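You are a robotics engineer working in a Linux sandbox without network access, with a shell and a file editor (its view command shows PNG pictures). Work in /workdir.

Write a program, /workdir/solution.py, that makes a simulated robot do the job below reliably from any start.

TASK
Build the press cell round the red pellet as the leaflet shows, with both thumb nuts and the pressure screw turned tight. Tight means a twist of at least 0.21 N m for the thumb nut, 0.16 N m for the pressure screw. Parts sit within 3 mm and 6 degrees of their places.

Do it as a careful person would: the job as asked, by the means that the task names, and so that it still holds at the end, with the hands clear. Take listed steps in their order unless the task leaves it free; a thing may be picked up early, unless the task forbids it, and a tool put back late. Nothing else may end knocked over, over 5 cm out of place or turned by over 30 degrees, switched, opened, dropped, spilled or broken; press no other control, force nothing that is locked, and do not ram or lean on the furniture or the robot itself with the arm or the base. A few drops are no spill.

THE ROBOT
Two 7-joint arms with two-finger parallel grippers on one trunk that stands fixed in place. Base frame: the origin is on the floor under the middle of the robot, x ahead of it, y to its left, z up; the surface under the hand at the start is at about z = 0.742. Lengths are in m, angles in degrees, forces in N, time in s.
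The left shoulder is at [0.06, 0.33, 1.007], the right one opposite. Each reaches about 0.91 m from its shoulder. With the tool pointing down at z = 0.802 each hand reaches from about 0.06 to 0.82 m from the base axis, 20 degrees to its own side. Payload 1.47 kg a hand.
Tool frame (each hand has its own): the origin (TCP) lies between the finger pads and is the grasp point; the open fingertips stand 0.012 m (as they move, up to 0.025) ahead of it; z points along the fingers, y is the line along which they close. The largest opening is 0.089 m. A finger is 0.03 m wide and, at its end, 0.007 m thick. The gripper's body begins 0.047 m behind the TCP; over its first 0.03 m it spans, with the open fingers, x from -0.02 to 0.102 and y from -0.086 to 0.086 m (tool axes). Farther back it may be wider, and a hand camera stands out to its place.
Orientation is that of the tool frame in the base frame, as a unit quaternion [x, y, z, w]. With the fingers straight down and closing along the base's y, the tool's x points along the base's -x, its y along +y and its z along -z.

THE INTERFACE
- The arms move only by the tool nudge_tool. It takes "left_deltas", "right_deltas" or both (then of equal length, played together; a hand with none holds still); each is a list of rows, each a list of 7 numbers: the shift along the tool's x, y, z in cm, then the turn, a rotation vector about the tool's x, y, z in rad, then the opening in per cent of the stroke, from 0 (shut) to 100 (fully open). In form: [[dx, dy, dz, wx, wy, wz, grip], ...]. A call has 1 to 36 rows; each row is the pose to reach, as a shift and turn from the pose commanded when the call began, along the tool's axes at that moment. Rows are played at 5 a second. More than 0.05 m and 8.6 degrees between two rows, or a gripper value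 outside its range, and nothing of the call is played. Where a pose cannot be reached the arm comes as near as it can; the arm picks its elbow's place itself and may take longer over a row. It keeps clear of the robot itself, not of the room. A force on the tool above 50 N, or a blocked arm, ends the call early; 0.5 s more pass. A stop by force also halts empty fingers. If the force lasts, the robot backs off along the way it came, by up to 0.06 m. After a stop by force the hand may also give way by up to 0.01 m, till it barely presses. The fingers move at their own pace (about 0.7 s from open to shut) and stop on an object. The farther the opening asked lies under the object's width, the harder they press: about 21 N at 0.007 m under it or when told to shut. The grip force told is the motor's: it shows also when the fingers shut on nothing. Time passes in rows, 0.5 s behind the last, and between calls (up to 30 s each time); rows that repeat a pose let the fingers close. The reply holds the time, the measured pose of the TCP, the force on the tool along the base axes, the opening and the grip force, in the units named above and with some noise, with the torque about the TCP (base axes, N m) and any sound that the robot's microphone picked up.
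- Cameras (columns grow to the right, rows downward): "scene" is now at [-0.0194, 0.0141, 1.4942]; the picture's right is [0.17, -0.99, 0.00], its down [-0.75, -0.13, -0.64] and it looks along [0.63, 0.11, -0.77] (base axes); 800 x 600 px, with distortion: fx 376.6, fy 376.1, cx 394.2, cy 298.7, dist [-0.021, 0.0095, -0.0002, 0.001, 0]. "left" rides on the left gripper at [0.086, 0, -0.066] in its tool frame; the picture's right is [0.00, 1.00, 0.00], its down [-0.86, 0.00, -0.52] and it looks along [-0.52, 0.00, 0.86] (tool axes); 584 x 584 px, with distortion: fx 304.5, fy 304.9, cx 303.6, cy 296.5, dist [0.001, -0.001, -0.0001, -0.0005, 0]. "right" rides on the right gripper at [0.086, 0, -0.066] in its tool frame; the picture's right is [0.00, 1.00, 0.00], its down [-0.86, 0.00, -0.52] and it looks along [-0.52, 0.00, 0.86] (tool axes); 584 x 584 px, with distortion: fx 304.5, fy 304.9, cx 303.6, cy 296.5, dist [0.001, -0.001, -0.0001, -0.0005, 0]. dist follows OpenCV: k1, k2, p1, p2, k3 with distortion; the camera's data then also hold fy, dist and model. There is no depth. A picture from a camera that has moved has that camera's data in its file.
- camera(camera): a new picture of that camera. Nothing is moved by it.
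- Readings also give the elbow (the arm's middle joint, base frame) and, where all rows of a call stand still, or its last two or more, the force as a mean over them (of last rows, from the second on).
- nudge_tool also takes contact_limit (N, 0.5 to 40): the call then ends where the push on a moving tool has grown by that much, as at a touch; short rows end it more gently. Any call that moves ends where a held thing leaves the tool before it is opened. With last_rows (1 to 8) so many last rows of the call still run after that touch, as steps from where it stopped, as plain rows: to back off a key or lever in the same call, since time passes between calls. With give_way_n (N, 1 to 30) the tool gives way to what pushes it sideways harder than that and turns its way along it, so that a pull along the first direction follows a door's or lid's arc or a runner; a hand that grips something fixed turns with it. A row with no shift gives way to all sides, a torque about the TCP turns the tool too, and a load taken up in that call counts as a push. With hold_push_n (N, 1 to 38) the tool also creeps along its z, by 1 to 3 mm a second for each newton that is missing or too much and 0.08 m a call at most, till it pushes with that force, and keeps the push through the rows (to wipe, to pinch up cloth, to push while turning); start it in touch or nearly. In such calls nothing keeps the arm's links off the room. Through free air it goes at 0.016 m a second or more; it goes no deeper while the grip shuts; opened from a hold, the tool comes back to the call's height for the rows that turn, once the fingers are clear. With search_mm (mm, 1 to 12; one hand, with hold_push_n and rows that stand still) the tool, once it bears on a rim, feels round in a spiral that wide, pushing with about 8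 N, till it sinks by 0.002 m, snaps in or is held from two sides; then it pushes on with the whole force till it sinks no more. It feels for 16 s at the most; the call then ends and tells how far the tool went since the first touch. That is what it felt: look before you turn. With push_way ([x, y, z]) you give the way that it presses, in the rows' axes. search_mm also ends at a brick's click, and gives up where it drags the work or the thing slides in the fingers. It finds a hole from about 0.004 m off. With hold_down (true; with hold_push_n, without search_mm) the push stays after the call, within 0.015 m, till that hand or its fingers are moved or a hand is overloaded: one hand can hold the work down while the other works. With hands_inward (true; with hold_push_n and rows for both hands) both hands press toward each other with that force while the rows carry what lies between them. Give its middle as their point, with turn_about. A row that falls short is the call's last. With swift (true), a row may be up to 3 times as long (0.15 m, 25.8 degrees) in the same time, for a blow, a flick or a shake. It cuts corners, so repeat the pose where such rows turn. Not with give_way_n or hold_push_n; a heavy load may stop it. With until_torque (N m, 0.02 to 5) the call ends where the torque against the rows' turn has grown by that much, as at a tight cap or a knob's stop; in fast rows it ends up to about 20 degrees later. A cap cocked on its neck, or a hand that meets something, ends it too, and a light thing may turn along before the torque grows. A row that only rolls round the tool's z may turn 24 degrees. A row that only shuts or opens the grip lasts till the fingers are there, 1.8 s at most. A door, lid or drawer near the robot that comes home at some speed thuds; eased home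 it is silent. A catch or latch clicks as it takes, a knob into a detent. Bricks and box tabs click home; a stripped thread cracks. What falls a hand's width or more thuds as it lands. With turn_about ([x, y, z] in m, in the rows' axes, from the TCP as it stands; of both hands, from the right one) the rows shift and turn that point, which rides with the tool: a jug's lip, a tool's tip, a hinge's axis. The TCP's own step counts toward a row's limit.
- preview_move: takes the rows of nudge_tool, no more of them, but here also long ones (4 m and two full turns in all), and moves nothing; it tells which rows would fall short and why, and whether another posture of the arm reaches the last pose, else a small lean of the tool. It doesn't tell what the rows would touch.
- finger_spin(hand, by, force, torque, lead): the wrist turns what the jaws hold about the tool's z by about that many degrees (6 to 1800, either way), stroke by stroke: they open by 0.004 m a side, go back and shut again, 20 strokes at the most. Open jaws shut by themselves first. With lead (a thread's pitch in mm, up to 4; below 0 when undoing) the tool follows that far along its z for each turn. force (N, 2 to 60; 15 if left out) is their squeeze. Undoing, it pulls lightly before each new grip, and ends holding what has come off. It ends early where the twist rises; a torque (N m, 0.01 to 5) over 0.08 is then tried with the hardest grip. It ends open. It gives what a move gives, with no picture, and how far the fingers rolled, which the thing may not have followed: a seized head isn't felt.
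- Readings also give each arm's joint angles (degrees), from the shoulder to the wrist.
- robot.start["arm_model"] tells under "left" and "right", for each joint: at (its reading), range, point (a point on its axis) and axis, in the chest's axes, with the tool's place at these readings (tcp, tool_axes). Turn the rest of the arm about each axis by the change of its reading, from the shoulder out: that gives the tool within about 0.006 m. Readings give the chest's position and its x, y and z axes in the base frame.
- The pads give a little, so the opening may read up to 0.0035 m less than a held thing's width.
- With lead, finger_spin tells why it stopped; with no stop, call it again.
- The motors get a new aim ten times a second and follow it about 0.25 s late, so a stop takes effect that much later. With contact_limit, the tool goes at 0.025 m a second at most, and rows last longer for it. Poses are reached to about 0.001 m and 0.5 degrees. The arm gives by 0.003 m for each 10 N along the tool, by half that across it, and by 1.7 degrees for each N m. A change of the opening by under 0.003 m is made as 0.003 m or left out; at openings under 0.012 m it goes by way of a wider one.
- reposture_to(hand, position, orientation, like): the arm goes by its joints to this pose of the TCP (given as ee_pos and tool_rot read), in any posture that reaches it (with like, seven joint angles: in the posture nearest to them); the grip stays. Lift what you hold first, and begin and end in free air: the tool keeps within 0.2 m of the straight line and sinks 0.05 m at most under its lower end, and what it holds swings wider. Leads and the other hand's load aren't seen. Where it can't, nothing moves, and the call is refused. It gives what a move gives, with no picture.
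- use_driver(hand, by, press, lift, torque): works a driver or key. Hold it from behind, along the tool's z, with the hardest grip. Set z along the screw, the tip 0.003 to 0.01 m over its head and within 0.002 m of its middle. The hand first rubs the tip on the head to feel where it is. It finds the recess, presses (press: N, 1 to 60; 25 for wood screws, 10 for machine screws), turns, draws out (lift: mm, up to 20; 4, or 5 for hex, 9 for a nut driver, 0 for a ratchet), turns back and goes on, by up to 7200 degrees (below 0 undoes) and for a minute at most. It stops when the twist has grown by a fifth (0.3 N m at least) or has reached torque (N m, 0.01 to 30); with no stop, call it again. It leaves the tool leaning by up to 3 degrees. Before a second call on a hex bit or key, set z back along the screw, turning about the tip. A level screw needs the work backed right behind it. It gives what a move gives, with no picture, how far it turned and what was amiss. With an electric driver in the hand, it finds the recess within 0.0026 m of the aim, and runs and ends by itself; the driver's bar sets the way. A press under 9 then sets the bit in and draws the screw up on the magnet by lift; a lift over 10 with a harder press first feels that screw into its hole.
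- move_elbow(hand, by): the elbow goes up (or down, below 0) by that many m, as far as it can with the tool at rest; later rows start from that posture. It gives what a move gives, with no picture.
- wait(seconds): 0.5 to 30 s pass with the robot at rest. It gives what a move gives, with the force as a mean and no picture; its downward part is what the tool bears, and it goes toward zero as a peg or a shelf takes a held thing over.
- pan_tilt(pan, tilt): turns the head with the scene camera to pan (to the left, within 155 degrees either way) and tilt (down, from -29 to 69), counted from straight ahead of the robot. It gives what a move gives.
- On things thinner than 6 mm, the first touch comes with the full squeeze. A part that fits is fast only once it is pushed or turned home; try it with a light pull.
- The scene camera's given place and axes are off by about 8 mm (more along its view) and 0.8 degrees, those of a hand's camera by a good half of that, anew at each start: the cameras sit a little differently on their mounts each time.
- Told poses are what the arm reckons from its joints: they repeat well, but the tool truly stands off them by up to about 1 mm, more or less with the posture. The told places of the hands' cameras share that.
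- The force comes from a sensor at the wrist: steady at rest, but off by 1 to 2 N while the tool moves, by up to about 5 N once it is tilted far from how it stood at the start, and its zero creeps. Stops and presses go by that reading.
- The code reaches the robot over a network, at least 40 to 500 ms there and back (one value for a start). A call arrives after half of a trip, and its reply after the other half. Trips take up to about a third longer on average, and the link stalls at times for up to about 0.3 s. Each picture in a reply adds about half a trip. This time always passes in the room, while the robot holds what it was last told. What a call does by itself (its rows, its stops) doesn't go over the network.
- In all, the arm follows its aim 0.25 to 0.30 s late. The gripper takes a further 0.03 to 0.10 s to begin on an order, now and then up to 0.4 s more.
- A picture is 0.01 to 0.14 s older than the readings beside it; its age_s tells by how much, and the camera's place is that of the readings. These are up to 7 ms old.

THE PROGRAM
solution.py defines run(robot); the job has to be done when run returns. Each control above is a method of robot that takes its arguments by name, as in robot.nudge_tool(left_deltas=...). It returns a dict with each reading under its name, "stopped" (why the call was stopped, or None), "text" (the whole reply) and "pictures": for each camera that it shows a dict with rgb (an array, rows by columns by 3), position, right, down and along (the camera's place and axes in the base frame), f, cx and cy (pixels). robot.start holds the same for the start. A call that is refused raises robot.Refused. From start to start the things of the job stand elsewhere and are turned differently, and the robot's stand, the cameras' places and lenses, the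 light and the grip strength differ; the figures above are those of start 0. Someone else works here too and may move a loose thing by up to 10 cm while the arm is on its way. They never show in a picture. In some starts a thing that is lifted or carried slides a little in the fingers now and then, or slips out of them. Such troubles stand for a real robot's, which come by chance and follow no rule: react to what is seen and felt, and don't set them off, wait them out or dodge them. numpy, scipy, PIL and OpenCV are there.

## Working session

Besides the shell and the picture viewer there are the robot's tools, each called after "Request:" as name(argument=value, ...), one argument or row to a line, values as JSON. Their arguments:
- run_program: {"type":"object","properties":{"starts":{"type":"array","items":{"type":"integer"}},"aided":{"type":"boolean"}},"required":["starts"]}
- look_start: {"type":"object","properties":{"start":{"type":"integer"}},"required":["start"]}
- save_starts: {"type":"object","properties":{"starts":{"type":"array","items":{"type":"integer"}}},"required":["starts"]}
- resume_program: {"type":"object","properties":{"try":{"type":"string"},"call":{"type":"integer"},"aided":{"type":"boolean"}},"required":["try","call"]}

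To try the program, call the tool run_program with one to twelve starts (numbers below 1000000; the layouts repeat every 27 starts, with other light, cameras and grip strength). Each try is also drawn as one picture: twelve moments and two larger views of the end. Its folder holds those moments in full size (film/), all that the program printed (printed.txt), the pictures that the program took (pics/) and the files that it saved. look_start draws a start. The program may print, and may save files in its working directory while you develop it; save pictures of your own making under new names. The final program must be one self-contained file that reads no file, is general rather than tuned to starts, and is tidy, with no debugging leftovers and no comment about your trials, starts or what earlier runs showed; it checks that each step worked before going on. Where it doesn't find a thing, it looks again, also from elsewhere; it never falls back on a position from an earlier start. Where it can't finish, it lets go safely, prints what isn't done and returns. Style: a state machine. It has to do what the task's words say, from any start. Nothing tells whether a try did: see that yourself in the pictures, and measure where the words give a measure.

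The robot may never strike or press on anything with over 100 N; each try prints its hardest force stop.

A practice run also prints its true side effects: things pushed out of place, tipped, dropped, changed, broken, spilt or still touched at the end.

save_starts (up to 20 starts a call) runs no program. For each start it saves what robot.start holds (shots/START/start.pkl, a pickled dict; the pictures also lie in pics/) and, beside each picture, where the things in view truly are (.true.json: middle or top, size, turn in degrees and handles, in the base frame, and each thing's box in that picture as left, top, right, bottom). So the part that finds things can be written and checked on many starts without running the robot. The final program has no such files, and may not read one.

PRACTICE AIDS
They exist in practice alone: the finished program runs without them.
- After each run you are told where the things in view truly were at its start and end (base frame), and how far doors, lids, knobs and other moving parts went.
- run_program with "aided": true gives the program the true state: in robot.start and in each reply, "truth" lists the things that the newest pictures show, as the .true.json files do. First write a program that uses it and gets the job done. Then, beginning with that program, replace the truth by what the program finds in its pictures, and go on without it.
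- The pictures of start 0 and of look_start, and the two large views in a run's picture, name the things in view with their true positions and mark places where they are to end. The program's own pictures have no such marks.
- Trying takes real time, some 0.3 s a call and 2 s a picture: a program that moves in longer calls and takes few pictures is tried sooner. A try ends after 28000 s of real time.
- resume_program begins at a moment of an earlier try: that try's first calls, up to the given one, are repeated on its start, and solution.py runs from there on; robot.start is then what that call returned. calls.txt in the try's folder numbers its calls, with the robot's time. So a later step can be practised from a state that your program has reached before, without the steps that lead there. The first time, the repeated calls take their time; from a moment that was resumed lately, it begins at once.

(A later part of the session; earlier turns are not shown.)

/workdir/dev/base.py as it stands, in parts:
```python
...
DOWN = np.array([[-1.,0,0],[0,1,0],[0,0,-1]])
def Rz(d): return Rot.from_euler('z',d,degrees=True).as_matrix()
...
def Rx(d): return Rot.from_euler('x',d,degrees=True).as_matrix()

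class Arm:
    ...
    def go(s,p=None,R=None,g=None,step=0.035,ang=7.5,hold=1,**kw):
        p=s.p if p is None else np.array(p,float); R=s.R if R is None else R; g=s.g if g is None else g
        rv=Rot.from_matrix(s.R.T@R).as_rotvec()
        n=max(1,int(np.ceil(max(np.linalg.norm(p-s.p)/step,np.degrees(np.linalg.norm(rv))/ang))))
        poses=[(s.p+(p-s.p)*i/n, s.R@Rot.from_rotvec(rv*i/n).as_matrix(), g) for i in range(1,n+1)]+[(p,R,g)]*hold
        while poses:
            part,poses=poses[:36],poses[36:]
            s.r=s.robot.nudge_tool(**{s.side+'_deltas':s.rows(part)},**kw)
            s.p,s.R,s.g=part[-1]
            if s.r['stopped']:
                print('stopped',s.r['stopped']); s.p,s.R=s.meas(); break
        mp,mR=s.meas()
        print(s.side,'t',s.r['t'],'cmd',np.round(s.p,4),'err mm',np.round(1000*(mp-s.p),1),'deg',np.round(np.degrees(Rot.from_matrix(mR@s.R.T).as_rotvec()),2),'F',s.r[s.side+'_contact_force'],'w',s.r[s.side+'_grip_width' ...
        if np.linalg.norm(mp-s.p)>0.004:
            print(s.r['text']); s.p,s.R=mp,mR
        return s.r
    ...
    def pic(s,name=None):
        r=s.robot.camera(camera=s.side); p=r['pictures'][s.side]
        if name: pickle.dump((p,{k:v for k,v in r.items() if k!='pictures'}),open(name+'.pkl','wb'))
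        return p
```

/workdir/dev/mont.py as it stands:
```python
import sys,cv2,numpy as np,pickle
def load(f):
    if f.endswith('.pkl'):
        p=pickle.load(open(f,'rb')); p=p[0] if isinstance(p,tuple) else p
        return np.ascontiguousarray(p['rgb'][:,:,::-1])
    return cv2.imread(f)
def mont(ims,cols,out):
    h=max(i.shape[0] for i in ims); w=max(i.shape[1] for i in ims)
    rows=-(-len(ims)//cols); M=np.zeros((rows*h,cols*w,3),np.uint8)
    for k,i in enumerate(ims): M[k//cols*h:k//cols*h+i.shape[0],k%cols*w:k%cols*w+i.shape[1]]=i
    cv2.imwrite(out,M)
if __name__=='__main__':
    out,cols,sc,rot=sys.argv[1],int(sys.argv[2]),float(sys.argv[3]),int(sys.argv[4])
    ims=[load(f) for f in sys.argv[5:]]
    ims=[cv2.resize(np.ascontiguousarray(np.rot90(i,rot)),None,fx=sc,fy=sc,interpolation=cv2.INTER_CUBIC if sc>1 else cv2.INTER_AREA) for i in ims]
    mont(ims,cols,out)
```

Request:
run_program(
  starts=[0],
)

```text
start 0: the program ran to its end; ended at 44 s after 31 calls; force stops 0; side effects: none; picture: runs/005_start0/film.png
truly, at the start (base frame, m): press cell frame middle [0.574, 0.082, 0.809], turned 172.0 degrees; white insulator middle [0.57, 0.316, 0.753], turned -88.0 degrees; steel anvil middle [0.63, 0.379, 0.759], turned -88.0 degrees; beige sleeve middle [0.572, 0.254, 0.763], turned -88.0 degrees; blue jacket middle [0.692, 0.381, 0.758], turned -88.0 degrees; red pellet middle [0.632, 0.317, 0.751], turned -88.0 degrees; brass plunger middle [0.696, 0.257, 0.761], turned -88.0 degrees; black insulator middle [0.568, 0.378, 0.753], turned -88.0 degrees; blue bridge middle [0.71, -0.175, 0.755], turned -91.0 degrees; thick washer middle [0.649, -0.112, 0.755], turned -91.0 degrees; thick washer middle [0.648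, -0.174, 0.755], turned -91.0 degrees; thumb nut middle [0.591, -0.111, 0.753], turned 89.0 degrees; thumb nut middle [0.59, -0.173, 0.753], turned 89.0 degrees; pressure screw middle [0.647, -0.236, 0.771], turned 89.0 degrees; white clamp tray middle [0.65, -0.174, 0.753], turned -91.0 degrees; grey piston tray middle [0.632, 0.317, 0.75], turned -88.0 degrees
truly, at the end (base frame, m): press cell frame middle [0.574, 0.082, 0.809], turned 172.0 degrees; white insulator middle [0.57, 0.316, 0.753], turned -88.0 degrees; beige sleeve middle [0.572, 0.254, 0.763], turned -88.0 degrees; brass plunger middle [0.696, 0.257, 0.761], turned -88.0 degrees; black insulator middle [0.568, 0.378, 0.753], turned -88.0 degrees; blue bridge middle [0.71, -0.175, 0.755], turned -91.0 degrees; thick washer middle [0.649, -0.112, 0.755], turned -91.0 degrees; thick washer middle [0.648, -0.174, 0.755], turned -91.0 degrees; thumb nut middle [0.591, -0.111, 0.753], turned 89.0 degrees; thumb nut middle [0.59, -0.173, 0.753], turned 89.0 degrees; pressure screw middle [0.647, -0.236, 0.771], turned 89.0 degrees; grey piston tray middle [0.632, 0.317, 0.75], turned -88.0 degrees; white clamp tray middle [0.65, -0.174, 0.753], turned -91.0 degrees
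74 0.082 0.97 ] err mm [-0.6 -0.6  0.1] deg [ 0.11 -0.12  0.09] F [0.2, 0.1, 0.0] w 0.0887 [156.5, -35.5, -113.8, 89.9, -33.3, 76.5, -141.2] []
left t 32.9 cmd [0.574 0.082 0.97 ] err mm [ 0.3  0.3 -0.1] deg [-0.24  0.1  37.07] F [0.4, -0.2, 0.0] w 0.0887 [160.3, -89.1, -58.4, 85.3, -91.6, 121.3, -175.5] []
left t 34.9 cmd [0.574 0.082 0.97 ] err mm [0.1 0.1 0. ] deg [ 0.09  0.08 37.23] F [0.2, 0.1, 0.0] w 0.0403 [160.4, -88.9, -58.6, 85.2, -91.5, 121.4, -175.4] []
left t 36.3 cmd [0.574 0.082 0.92 ] err mm [-0.2 -0.1 -0.2] deg [ 0.09  0.08 37.23] F [0.1, -0.1, 0.0] w 0.0403 [157.6, -94.1, -61.9, 90.6, -94.2, 118.2, -174.7] []
left t 38.1 cmd [0.574 0.082 0.97 ] err mm [ 0.2  0.6 -0.7] deg [ 0.09  0.08 37.23] F [0.1, -0.2, -0.1] w 0.0403 [160.3, -88.9, -58.6, 85.2, -91.5, 121.4, -175.4] []
left t 41.5 cmd [0.574 0.082 0.97 ] err mm [ 0.1  0.7 -0.3] deg [ 0.    0.   37.07] F [0.1, 0.2, 0.0] w 0.0403 [160.5, -89.4, -58.0, 85.4, -92.2, 121.9, -85.5] []
left t 44.1 cmd [0.5  0.35 1.  ] err mm [-147.1  -98.7    0. ] deg [-0.12 -0.12 36.98] F [0.0, 0.0, 0.1] w 0.0403 [125.6, -101.2, -41.3, 133.3, -60.9, 131.9, -57.9] []
t: 44.1
left_ee_pos: [0.3529, 0.2513, 1.0]
left_tool_rot: [-0.317, 0.948, -0.001, 0.001]
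left_contact_force: [0.0, 0.0, 0.1]
left_ft_torque: [-0.02, 0.0, -0.01]
left_grip_width: 0.0403
left_grip_force: 0.1
left_joint angles: [125.6, -101.2, -41.3, 133.3, -60.9, 131.9, -57.9]
left_elbow: [0.2602, 0.5501, 0.9891]
right_ee_pos: [0.4494, -0.2985, 1.0497]
right_tool_rot: [0.002, 1.0, 0.003, 0.0]
right_contact_force: [0.2, 0.3, 0.2]
right_ft_torque: [-0.03, 0.03, -0.01]
right_grip_width: 0.0887
right_grip_force: 0.0
right_joint angles: [66.8, -29.7, -49.5, 119.9, -22.2, 81.0, -154.9]
right_elbow: [0.051, -0.4523, 1.2778]
left joints allow a turn about the tool's z of: [130.0, -360.0]
chest position: [0.0, 0.0, 1.007]
chest axes: [[1.0, 0.0001, 0.0], [-0.0001, 1.0, 0.0], [0.0, 0.0, 1.0]]
head pan, tilt: [9.7, 49.9]
{'stopped': None, 'text': 'left hand would fall short: row 2 (row 2: joint 7 at its end (1 is at the shoulder); short by 0.318 m and 0.0 degrees; no clear posture reaches the last pose from here; it does with the tool turned by [20.0, -23.0, 0.0] degrees about the base axes)', 'left hand would fall short': 'row 2 (row 2: joint 7 at its end (1 is at the shoulder); short by 0.318 m and 0.0 degrees; no clear posture reaches the last pose from here; it does with the tool turned by [20.0, -23.0, 0.0] degrees about the base axes)', 'pictures': {}}
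```

```bash
cd /workdir; cut -c1-700 runs/005_start0/printed.txt | head -60; python3 dev/mont.py /tmp/a.png 2 1.4 2 runs/005_start0/leaf{0,1,2}.pkl runs/005_start0/frame00.pkl;python3 dev/mont.py /tmp/b.png 2 1.4 2 runs/005_start0/tray{0,1,2,4}.pkl
```

```text
left t 1.9 cmd [0.45 0.4  1.05] err mm [-0.1 -0.4  0.6] deg [0. 0. 0.] F [-0.2, 0.0, 0.0] w 0.0887 [60.1, -33.1, -54.5, 118.3, -26.5, 83.3, -166.2] []
t: 1.9
left_ee_pos: [0.4499, 0.3996, 1.0506]
left_tool_rot: [0.0, 1.0, -0.001, -0.001]
left_contact_force: [-0.2, 0.0, 0.0]
left_ft_torque: [0.0, -0.02, 0.0]
left_grip_width: 0.0887
left_grip_force: 0.1
left_joint angles: [60.1, -33.1, -54.5, 118.3, -26.5, 83.3, -166.2]
left_elbow: [0.03, 0.468, 1.2692]
right_ee_pos: [0.4309, -0.1683, 1.032]
right_tool_rot: [-0.001, 1.0, 0.0, 0.0]
right_contact_force: [-0.1, 0.1, 0.0]
right_ft_torque: [0.0, -0.01, -0.01]
right_grip_width: 0.0887
right_grip_force: 0.1
right_joint angles: [82.5, -24.1, -49.8, 120.5, -18.7, 76.3, -140.1]
right_elbow: [0.0879, -0.423, 1.2879]
left joints allow a turn about the tool's z of: [40.0, -360.0]
chest position: [0.0, 0.0, 1.007]
chest axes: [[1.0, 0.0001, 0.0], [-0.0001, 1.0, 0.0], [0.0, 0.0, 1.0]]
head pan, tilt: [9.7, 49.9] ['stopped', 'text', 't', 'left_ee_pos', 'left_tool_rot', 'left_contact_force', 'left_ft_torque', 'left_grip_width', 'left_grip_force', 'left_joint angles', 'left_elbow', 'right_ee_pos', 'right_tool_rot', 'right_contact_force', 'right_ft_torque', 'right_grip_width', 'right_grip_force', 'right_joint angles', 'right_elbow', "left joints allow a turn about the tool's z of", 'chest position', 'chest axes', 'head pan, tilt', 'pictures']
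right t 5.4 cmd [ 0.829  -0.06    1.0251] err mm [-24.   -7.   -0.2] deg [-0.06  1.59  0.22] F [-0.2, 0.0, -0.1] w 0.0887 [29.9, 64.5, -41.8, 21.8, 30.2, 72.2, -164.2] []
t: 5.4
left_ee_pos: [0.4504, 0.3997, 1.0503]
left_tool_rot: [0.0, 1.0, -0.001, -0.001]
left_contact_force: [0.2, 0.0, 0.0]
left_ft_torque: [-0.01, 0.03, 0.0]
left_grip_width: 0.0887
left_grip_force: 0.0
left_joint angles: [60.1, -33.0, -54.6, 118.3, -26.5, 83.2, -166.2]
left_elbow: [0.03, 0.468, 1.2692]
right_ee_pos: [0.805, -0.067, 1.0249]
right_tool_rot: [-0.002, 0.972, 0.0, 0.237]
right_contact_force: [-0.2, 0.0, -0.1]
right_ft_torque: [0.01, -0.04, 0.0]
right_grip_width: 0.0887
right_grip_force: 0.1
right_joint angles: [29.9, 64.5, -41.8, 21.8, 30.2, 72.2, -164.2]
right_elbow: [0.3211, -0.2199, 1.098]
right hand out of reach, approached as far as the arm can: row 12 (row 12: the arm is stretched; short by 0.025 m and 2.0 degrees)
right joints allow a turn about the tool's z of: [340.0, -10.0]
chest position: [0.0, 0.0, 1.007]
chest axes: [[1.0, 0.0, 0.0], [0.0, 1.0, 0.0], [0.0, 0.0, 1.0]]
head pan, tilt: [9.7, 49.9]
right t 7.5 cmd [ 0.789  -0.06    0.9559] err mm [-0.   0.  -0.1] deg [-0.05  0.04 -0.25] F [-0.5, 0.1, -0.1] w 0.0887 [46.0, 54.2, -43.5, 59.9, 29.3, 49.1, -168.7] []
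right t 9.4 cmd [0.789  0.02   0.9559] err mm [ 0.4 -0.  -0.5] deg [-0.02  0.04 -0.36] F [0.1, -0.3, 0.2] w 0.0887 [37.6, 69.5, -40.3, 25.1, 25.6, 64.1, -155.3] []
right t 13.7 cmd [ 0.45 -0.3   1.05] err mm [-1.4  0.9 -0.7] deg [ 0.34  0.   -0.23] F [0.3, -0.2, 0.3] w 0.0887 [66.7, -30.1, -49.4, 120.2, -22.4, 81.0, -154.8] []
left t 15.7 cmd [0.5  0.3  0.95] err mm [ 0.3 -0.1  0.1] deg [0.   0.11 0.  ] F [0.1, 0.2, -0.1] w 0.0887 [77.6, -13.2, -70.0, 124.2, -14.1, 61.3, -164.9] []
left t 17.6 cmd [0.57  0.317 0.82 ] err mm [-0.4 -0.2  0. ] deg [ 0.   -0.11  0.  ] F [0.4, 0.3, 0.2] w 0.0887 [130.1, -31.8, -124.4, 116.7, -35.0, 49.5, -154.4] []
left t 19.4 cmd [0.632 0.317 0.82 ] err mm [ 0.1  0.2 -0.3] deg [ 0.   -0.11 -0.11] F [0.1, -0.1, 0.2] w 0.0887 [139.7, -41.4, -129.7, 100.6, -37.7, 56.3, -155.1] []
left t 21.2 cmd [0.69  0.317 0.82 ] err mm [-0.2 -0.3  0. ] deg [ 0.   -0.11 -0.11] F [0.3, -0.2, -0.2] w 0.0887 [147.8, -51.0, -132.0, 82.9, -40.1, 63.8, -157.1] []
left t 22.9 cmd [0.72 0.36 0.82] err mm [0.5 0.  0.5] deg [ 0.   -0.23 -0.11] F [-0.1, 0.2, 0.0] w 0.0887 [148.4, -57.4, -131.7, 71.1, -42.3, 69.0, -162.5] []
left t 24.9 cmd [0.7   0.257 0.82 ] err mm [ 0.4 -0.4  0.9] deg [ 0.11 -0.23 -0.11] F [0.3, 0.1, 0.2] w 0.0887 [154.4, -54.6, -130.4, 77.5, -42.6, 66.8, -151.8] []
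left t 27.7 cmd [0.55  0.317 0.97 ] err mm [ 0.2 -0.4  0.1] deg [ 0.   -0.23 -0.11] F [-0.1, 0.0, 0.3] w 0.0887 [106.5, -20.5, -96.7, 111.2, -22.2, 67.7, -162.0] []
left t 30.1 cmd [0.574 0.082 0.97 ] err mm [-0.6 -0.6  0.1] deg [ 0.11 -0.12  0.09] F [0.2, 0.1, 0.0] w 0.0887 [156.5, -35.5, -113.8, 89.9, -33.3, 76.5, -141.2] []
left t 32.9 cmd [0.574 0.082 0.97 ] err mm [ 0.3  0.3 -0.1] deg [-0.24  0.1  37.07] F [0.4, -0.2, 0.0] w 0.0887 [160.3, -89.1, -58.4, 85.3, -91.6, 121.3, -175.5] []
left t 34.9 cmd [0.574 0.082 0.97 ] err mm [0.1 0.1 0. ] deg [ 0.09  0.08 37.23] F [0.2, 0.1, 0.0] w 0.0403 [160.4, -88.9, -58.6, 85.2, -91.5, 121.4, -175.4] []
left t 36.3 cmd [0.574 0.082 0.92 ] err mm [-0.2 -0.1 -0.2] deg [ 0.09  0.08 37.23] F [0.1, -0.1, 0.0] w 0.0403 [157.6, -94.1, -61.9, 90.6, -94.2, 118.2, -174.7] []
left t 38.1 cmd [0.574 0.082 0.97 ] err mm [ 0.2  0.6 -0.7] deg [ 0.09  0.08 37.23] F [0.1, -0.2, -0.1] w 0.0403 [160.3, -88.9, -58.6, 85.2, -91.5, 121.4, -175.4] []
```

View /tmp/a.png

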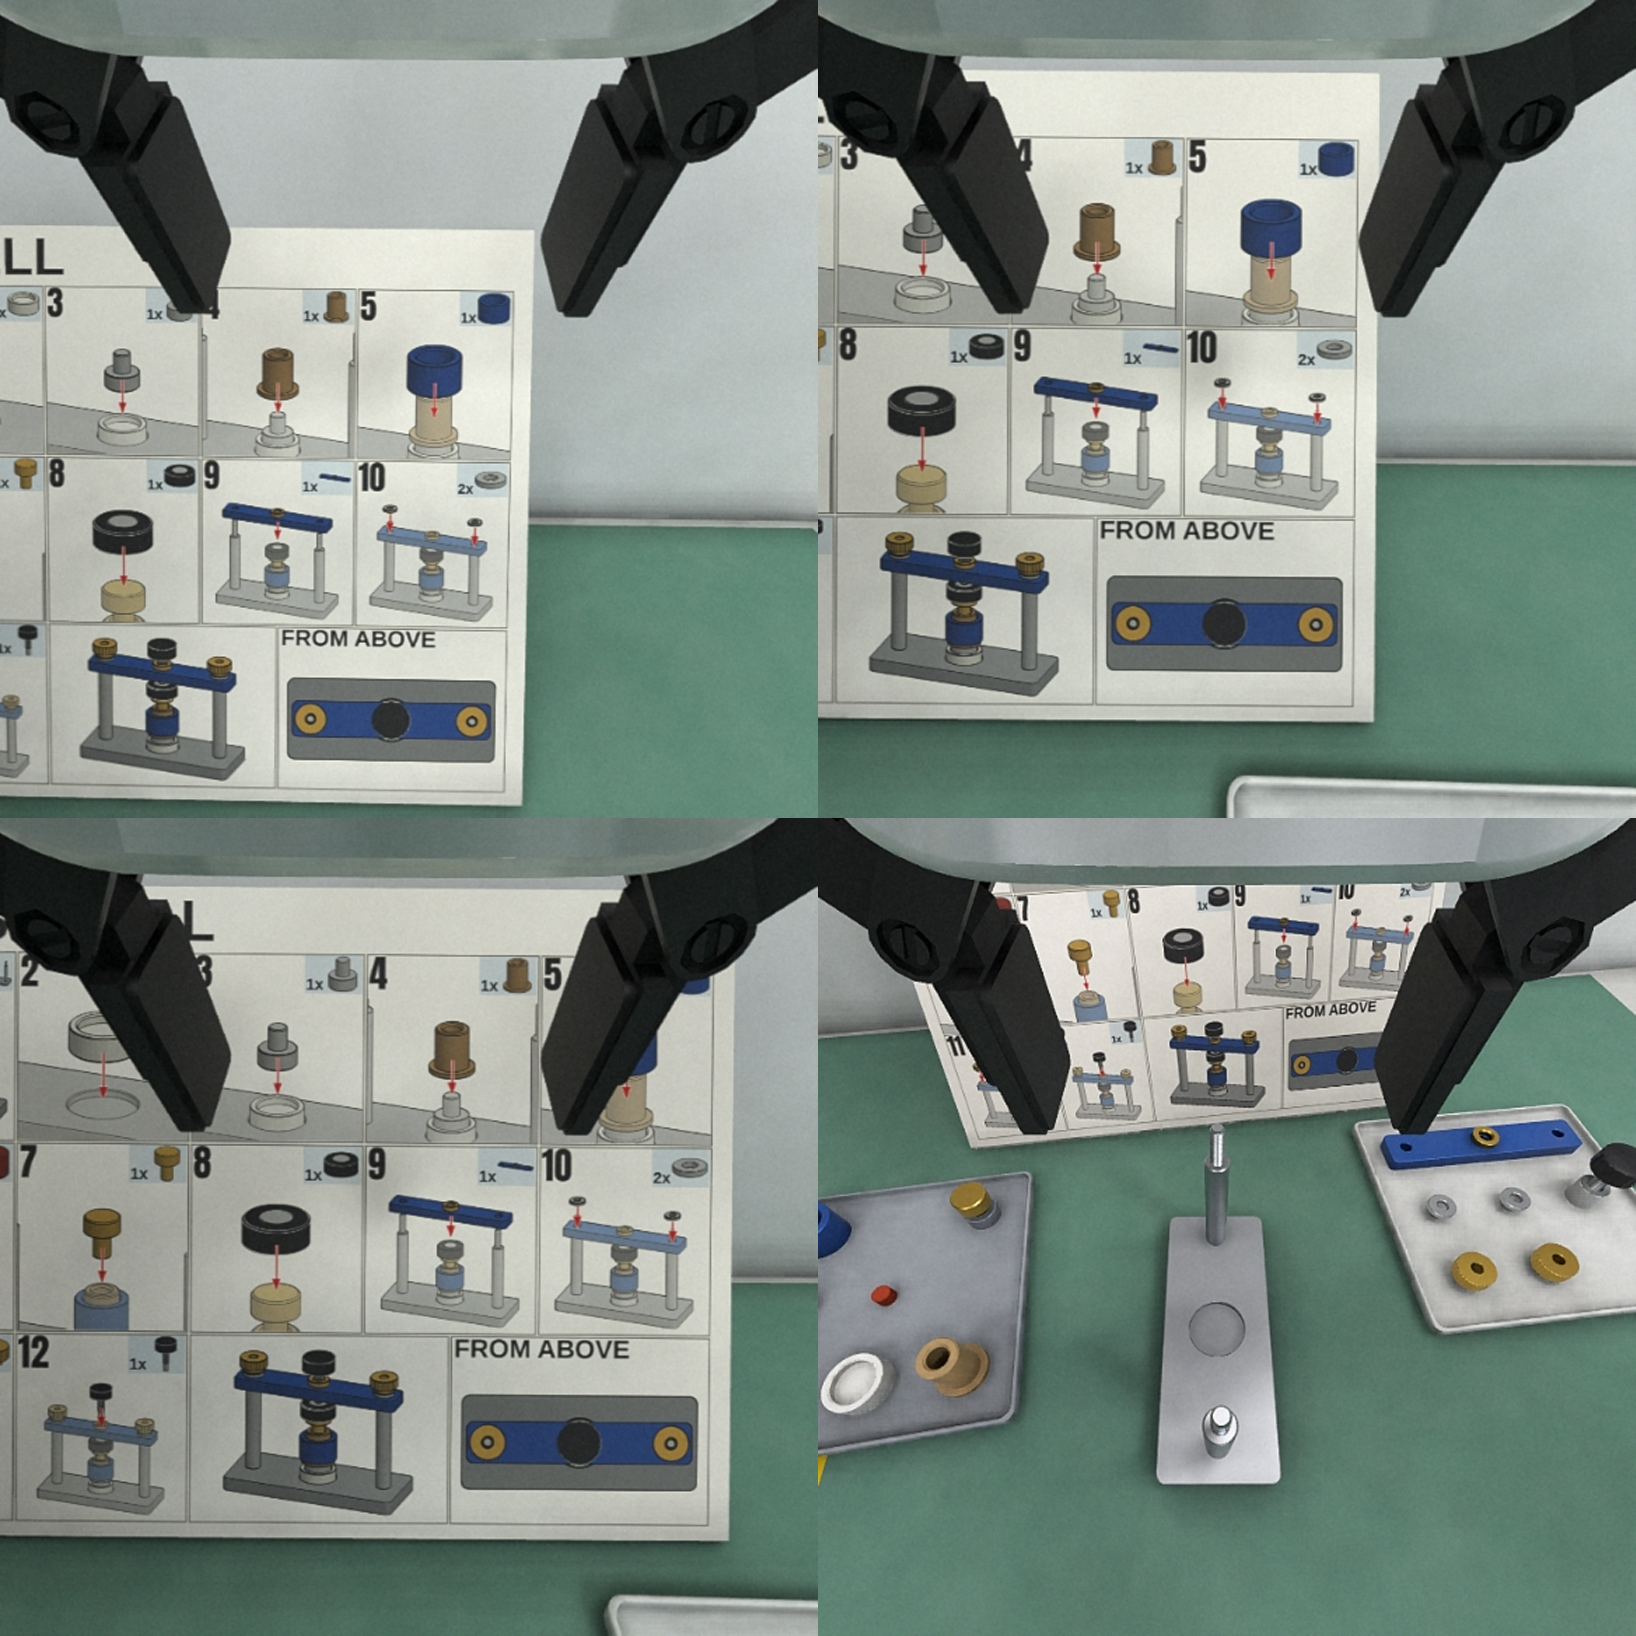

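View /tmp/b.png

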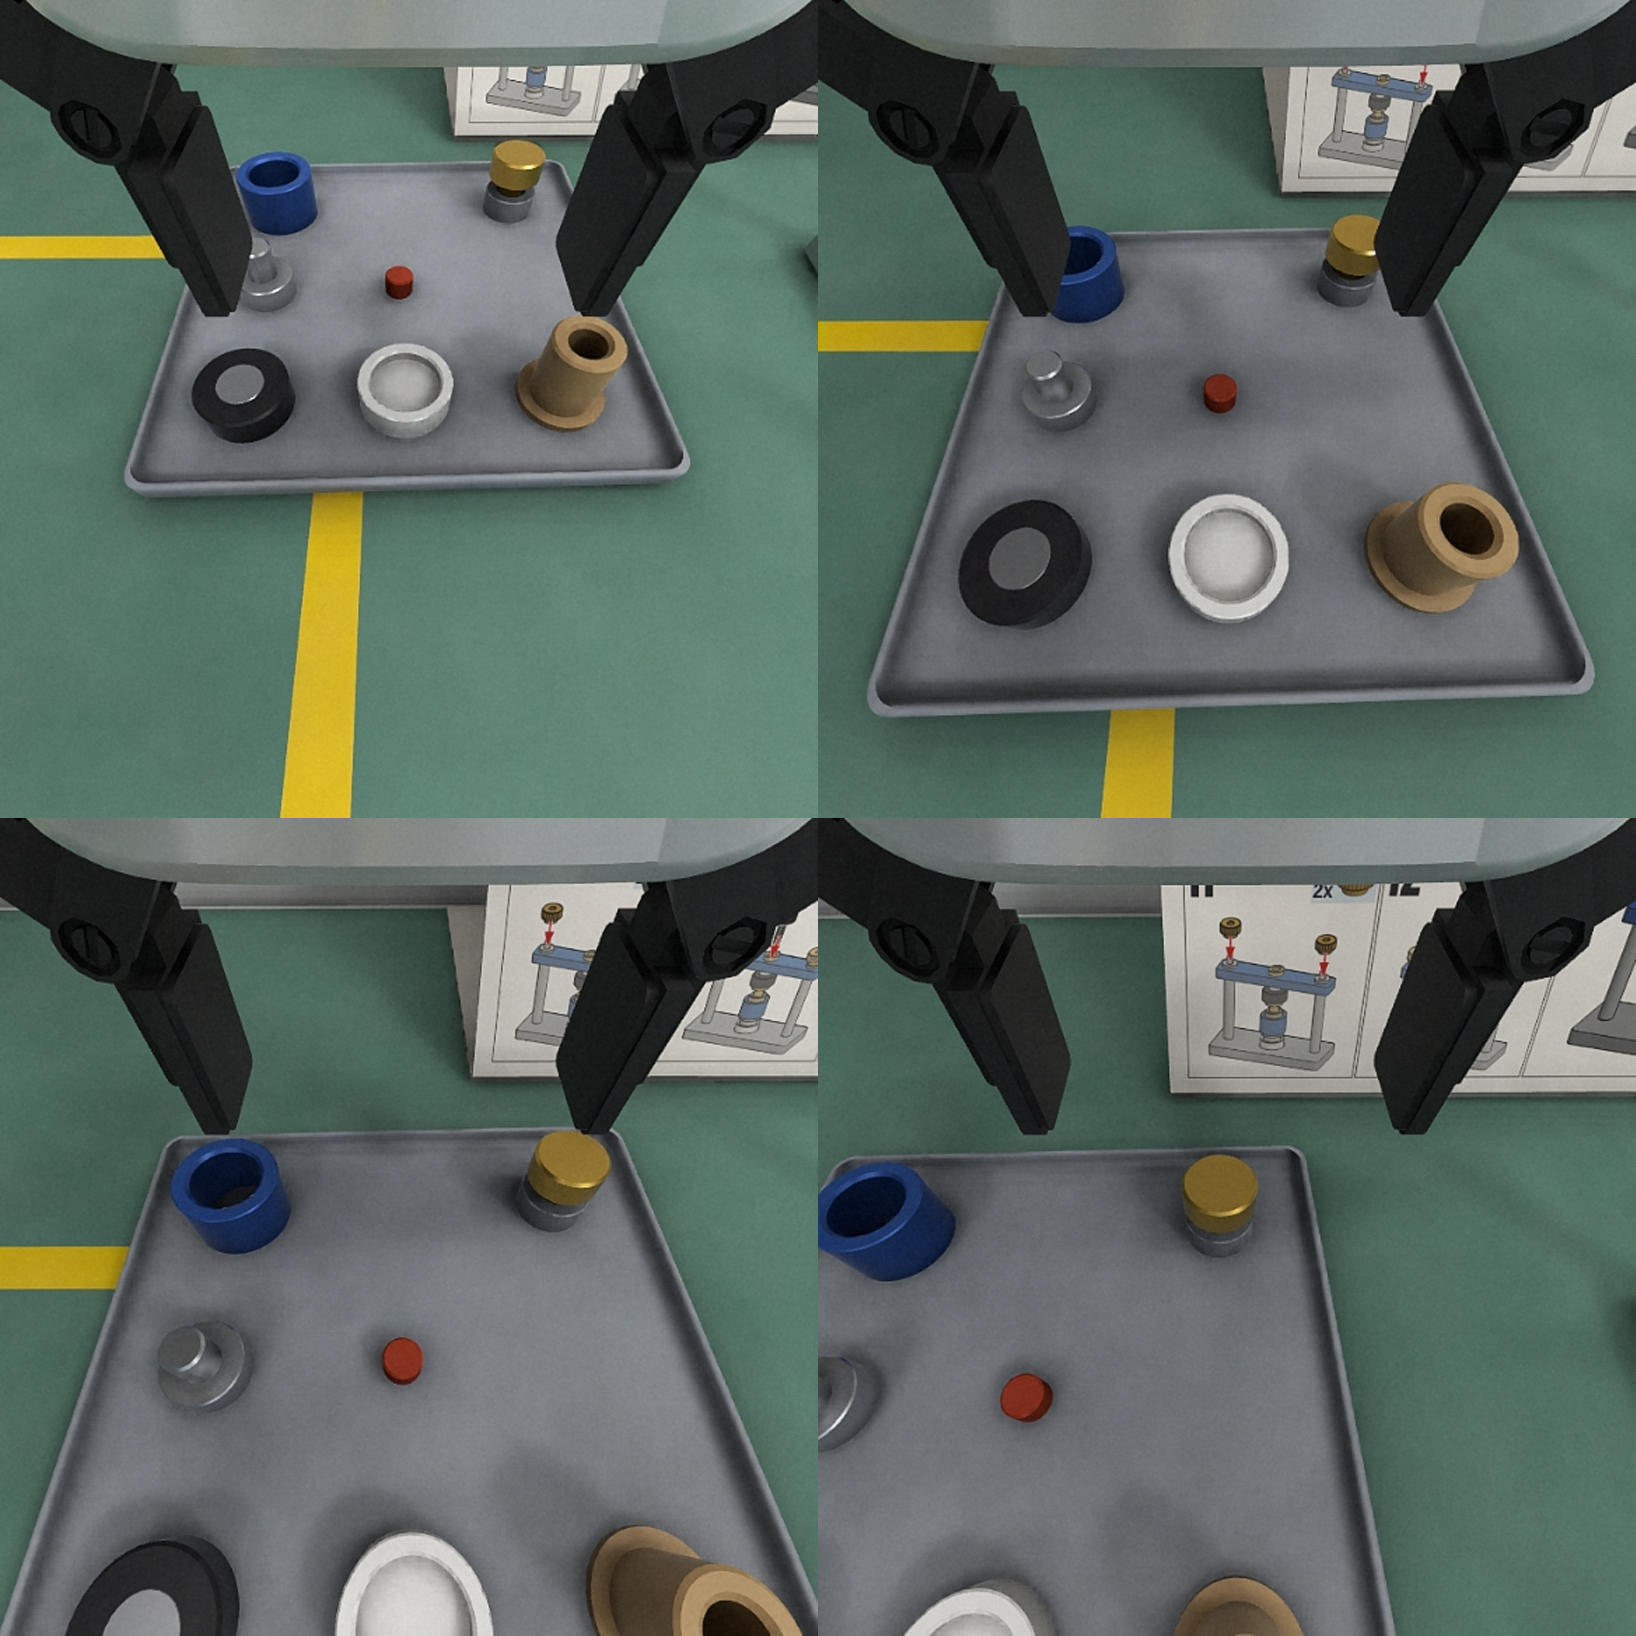

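```bash
cd /workdir; python3 - <<'E'
s=open('dev/base.py').read()
s=s.replace("pickle.dump((p,{k:v for k,v in r.items() if k!='pictures'})","pickle.dump((p,{k:v for k,v in s.r.items() if k!='pictures'})")
s=s.replace("if np.linalg.norm(mp-s.p)>0.004:\n            print(s.r['text']);","if np.linalg.norm(mp-s.p)>0.004 or Rot.from_matrix(mR@s.R.T).magnitude()>0.03:\n            print([l for l in s.r['text'].split('\\n') if 'row' in l]);")
open('dev/base.py','w').write(s)
E
cat dev/base.py > solution.py; cat >> solution.py <<'E'

def run(robot):
    L=Arm(robot,'left'); R=Arm(robot,'right')
    r=robot.camera(camera='scene')
    T={t['name']:t for t in robot.start['truth']['things']} if isinstance(robot.start['truth'],dict) else {t['name']:t for t in robot.start['truth']}
    print(robot.start['truth'] if 0 else type(robot.start['truth']))
    F=np.array(T['press cell frame']['centre'])
    for A,sg,name in [(L,1,'red pellet'),(R,-1,'thick washer')]:
        A.go([0.42,sg*0.2+F[1],0.98])
        A.go([0.42,sg*0.2+F[1],0.85])
        for g in [100,75,50,25,100]:
            A.go(g=g,hold=4); A.pic(f'{A.side}_g{g}')
        c=np.array(T[name]['centre'])
        A.go([c[0],c[1],0.85])
        for k,a in enumerate([0,45,90,135,180]):
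            A.go([c[0],c[1],0.85],Rz(sg*a)@DOWN,hold=3); A.pic(f'{A.side}_r{k}')
        A.go(None,Rz(sg*90)@DOWN)
        A.go(None,DOWN)
        for k,d in enumerate([(-0.04,0.04,0.82),(0.04,0.04,0.82),(0.04,-0.04,0.82),(-0.04,-0.04,0.82),(0,0,0.81),(0,0,0.93)]):
            A.go([c[0]+d[0],c[1]+d[1],d[2]],hold=3); A.pic(f'{A.side}_t{k}')
        A.go([F[0],F[1],0.95])
        for k,a in enumerate([0,45,90,135,180]):
            A.go([F[0],F[1],0.92],Rz(sg*a)@DOWN,hold=3); A.pic(f'{A.side}_f{k}')
        A.go(None,Rz(sg*90)@DOWN)
        A.go([0.42,sg*0.3+F[1],0.98],DOWN)
    L.go([0.45,0.10,0.86],Rz(0)@DOWN,g=50)
    R.go([0.45,-0.14,1.02],Rz(-90)@DOWN)
    R.go([0.45,-0.14,1.02],Rz(-180)@DOWN)
    R.go([0.45,-0.14,1.02],Rz(-270)@DOWN)
    R.go([0.45,-0.13,1.0],Rx(55)@Rz(-270)@DOWN)
    for k,a in enumerate([0,45,90]):
        L.go(None,Rz(a)@DOWN,hold=3); R.r=L.r; R.pic(f'grip{k}')
E
```

```text
(no output)
```

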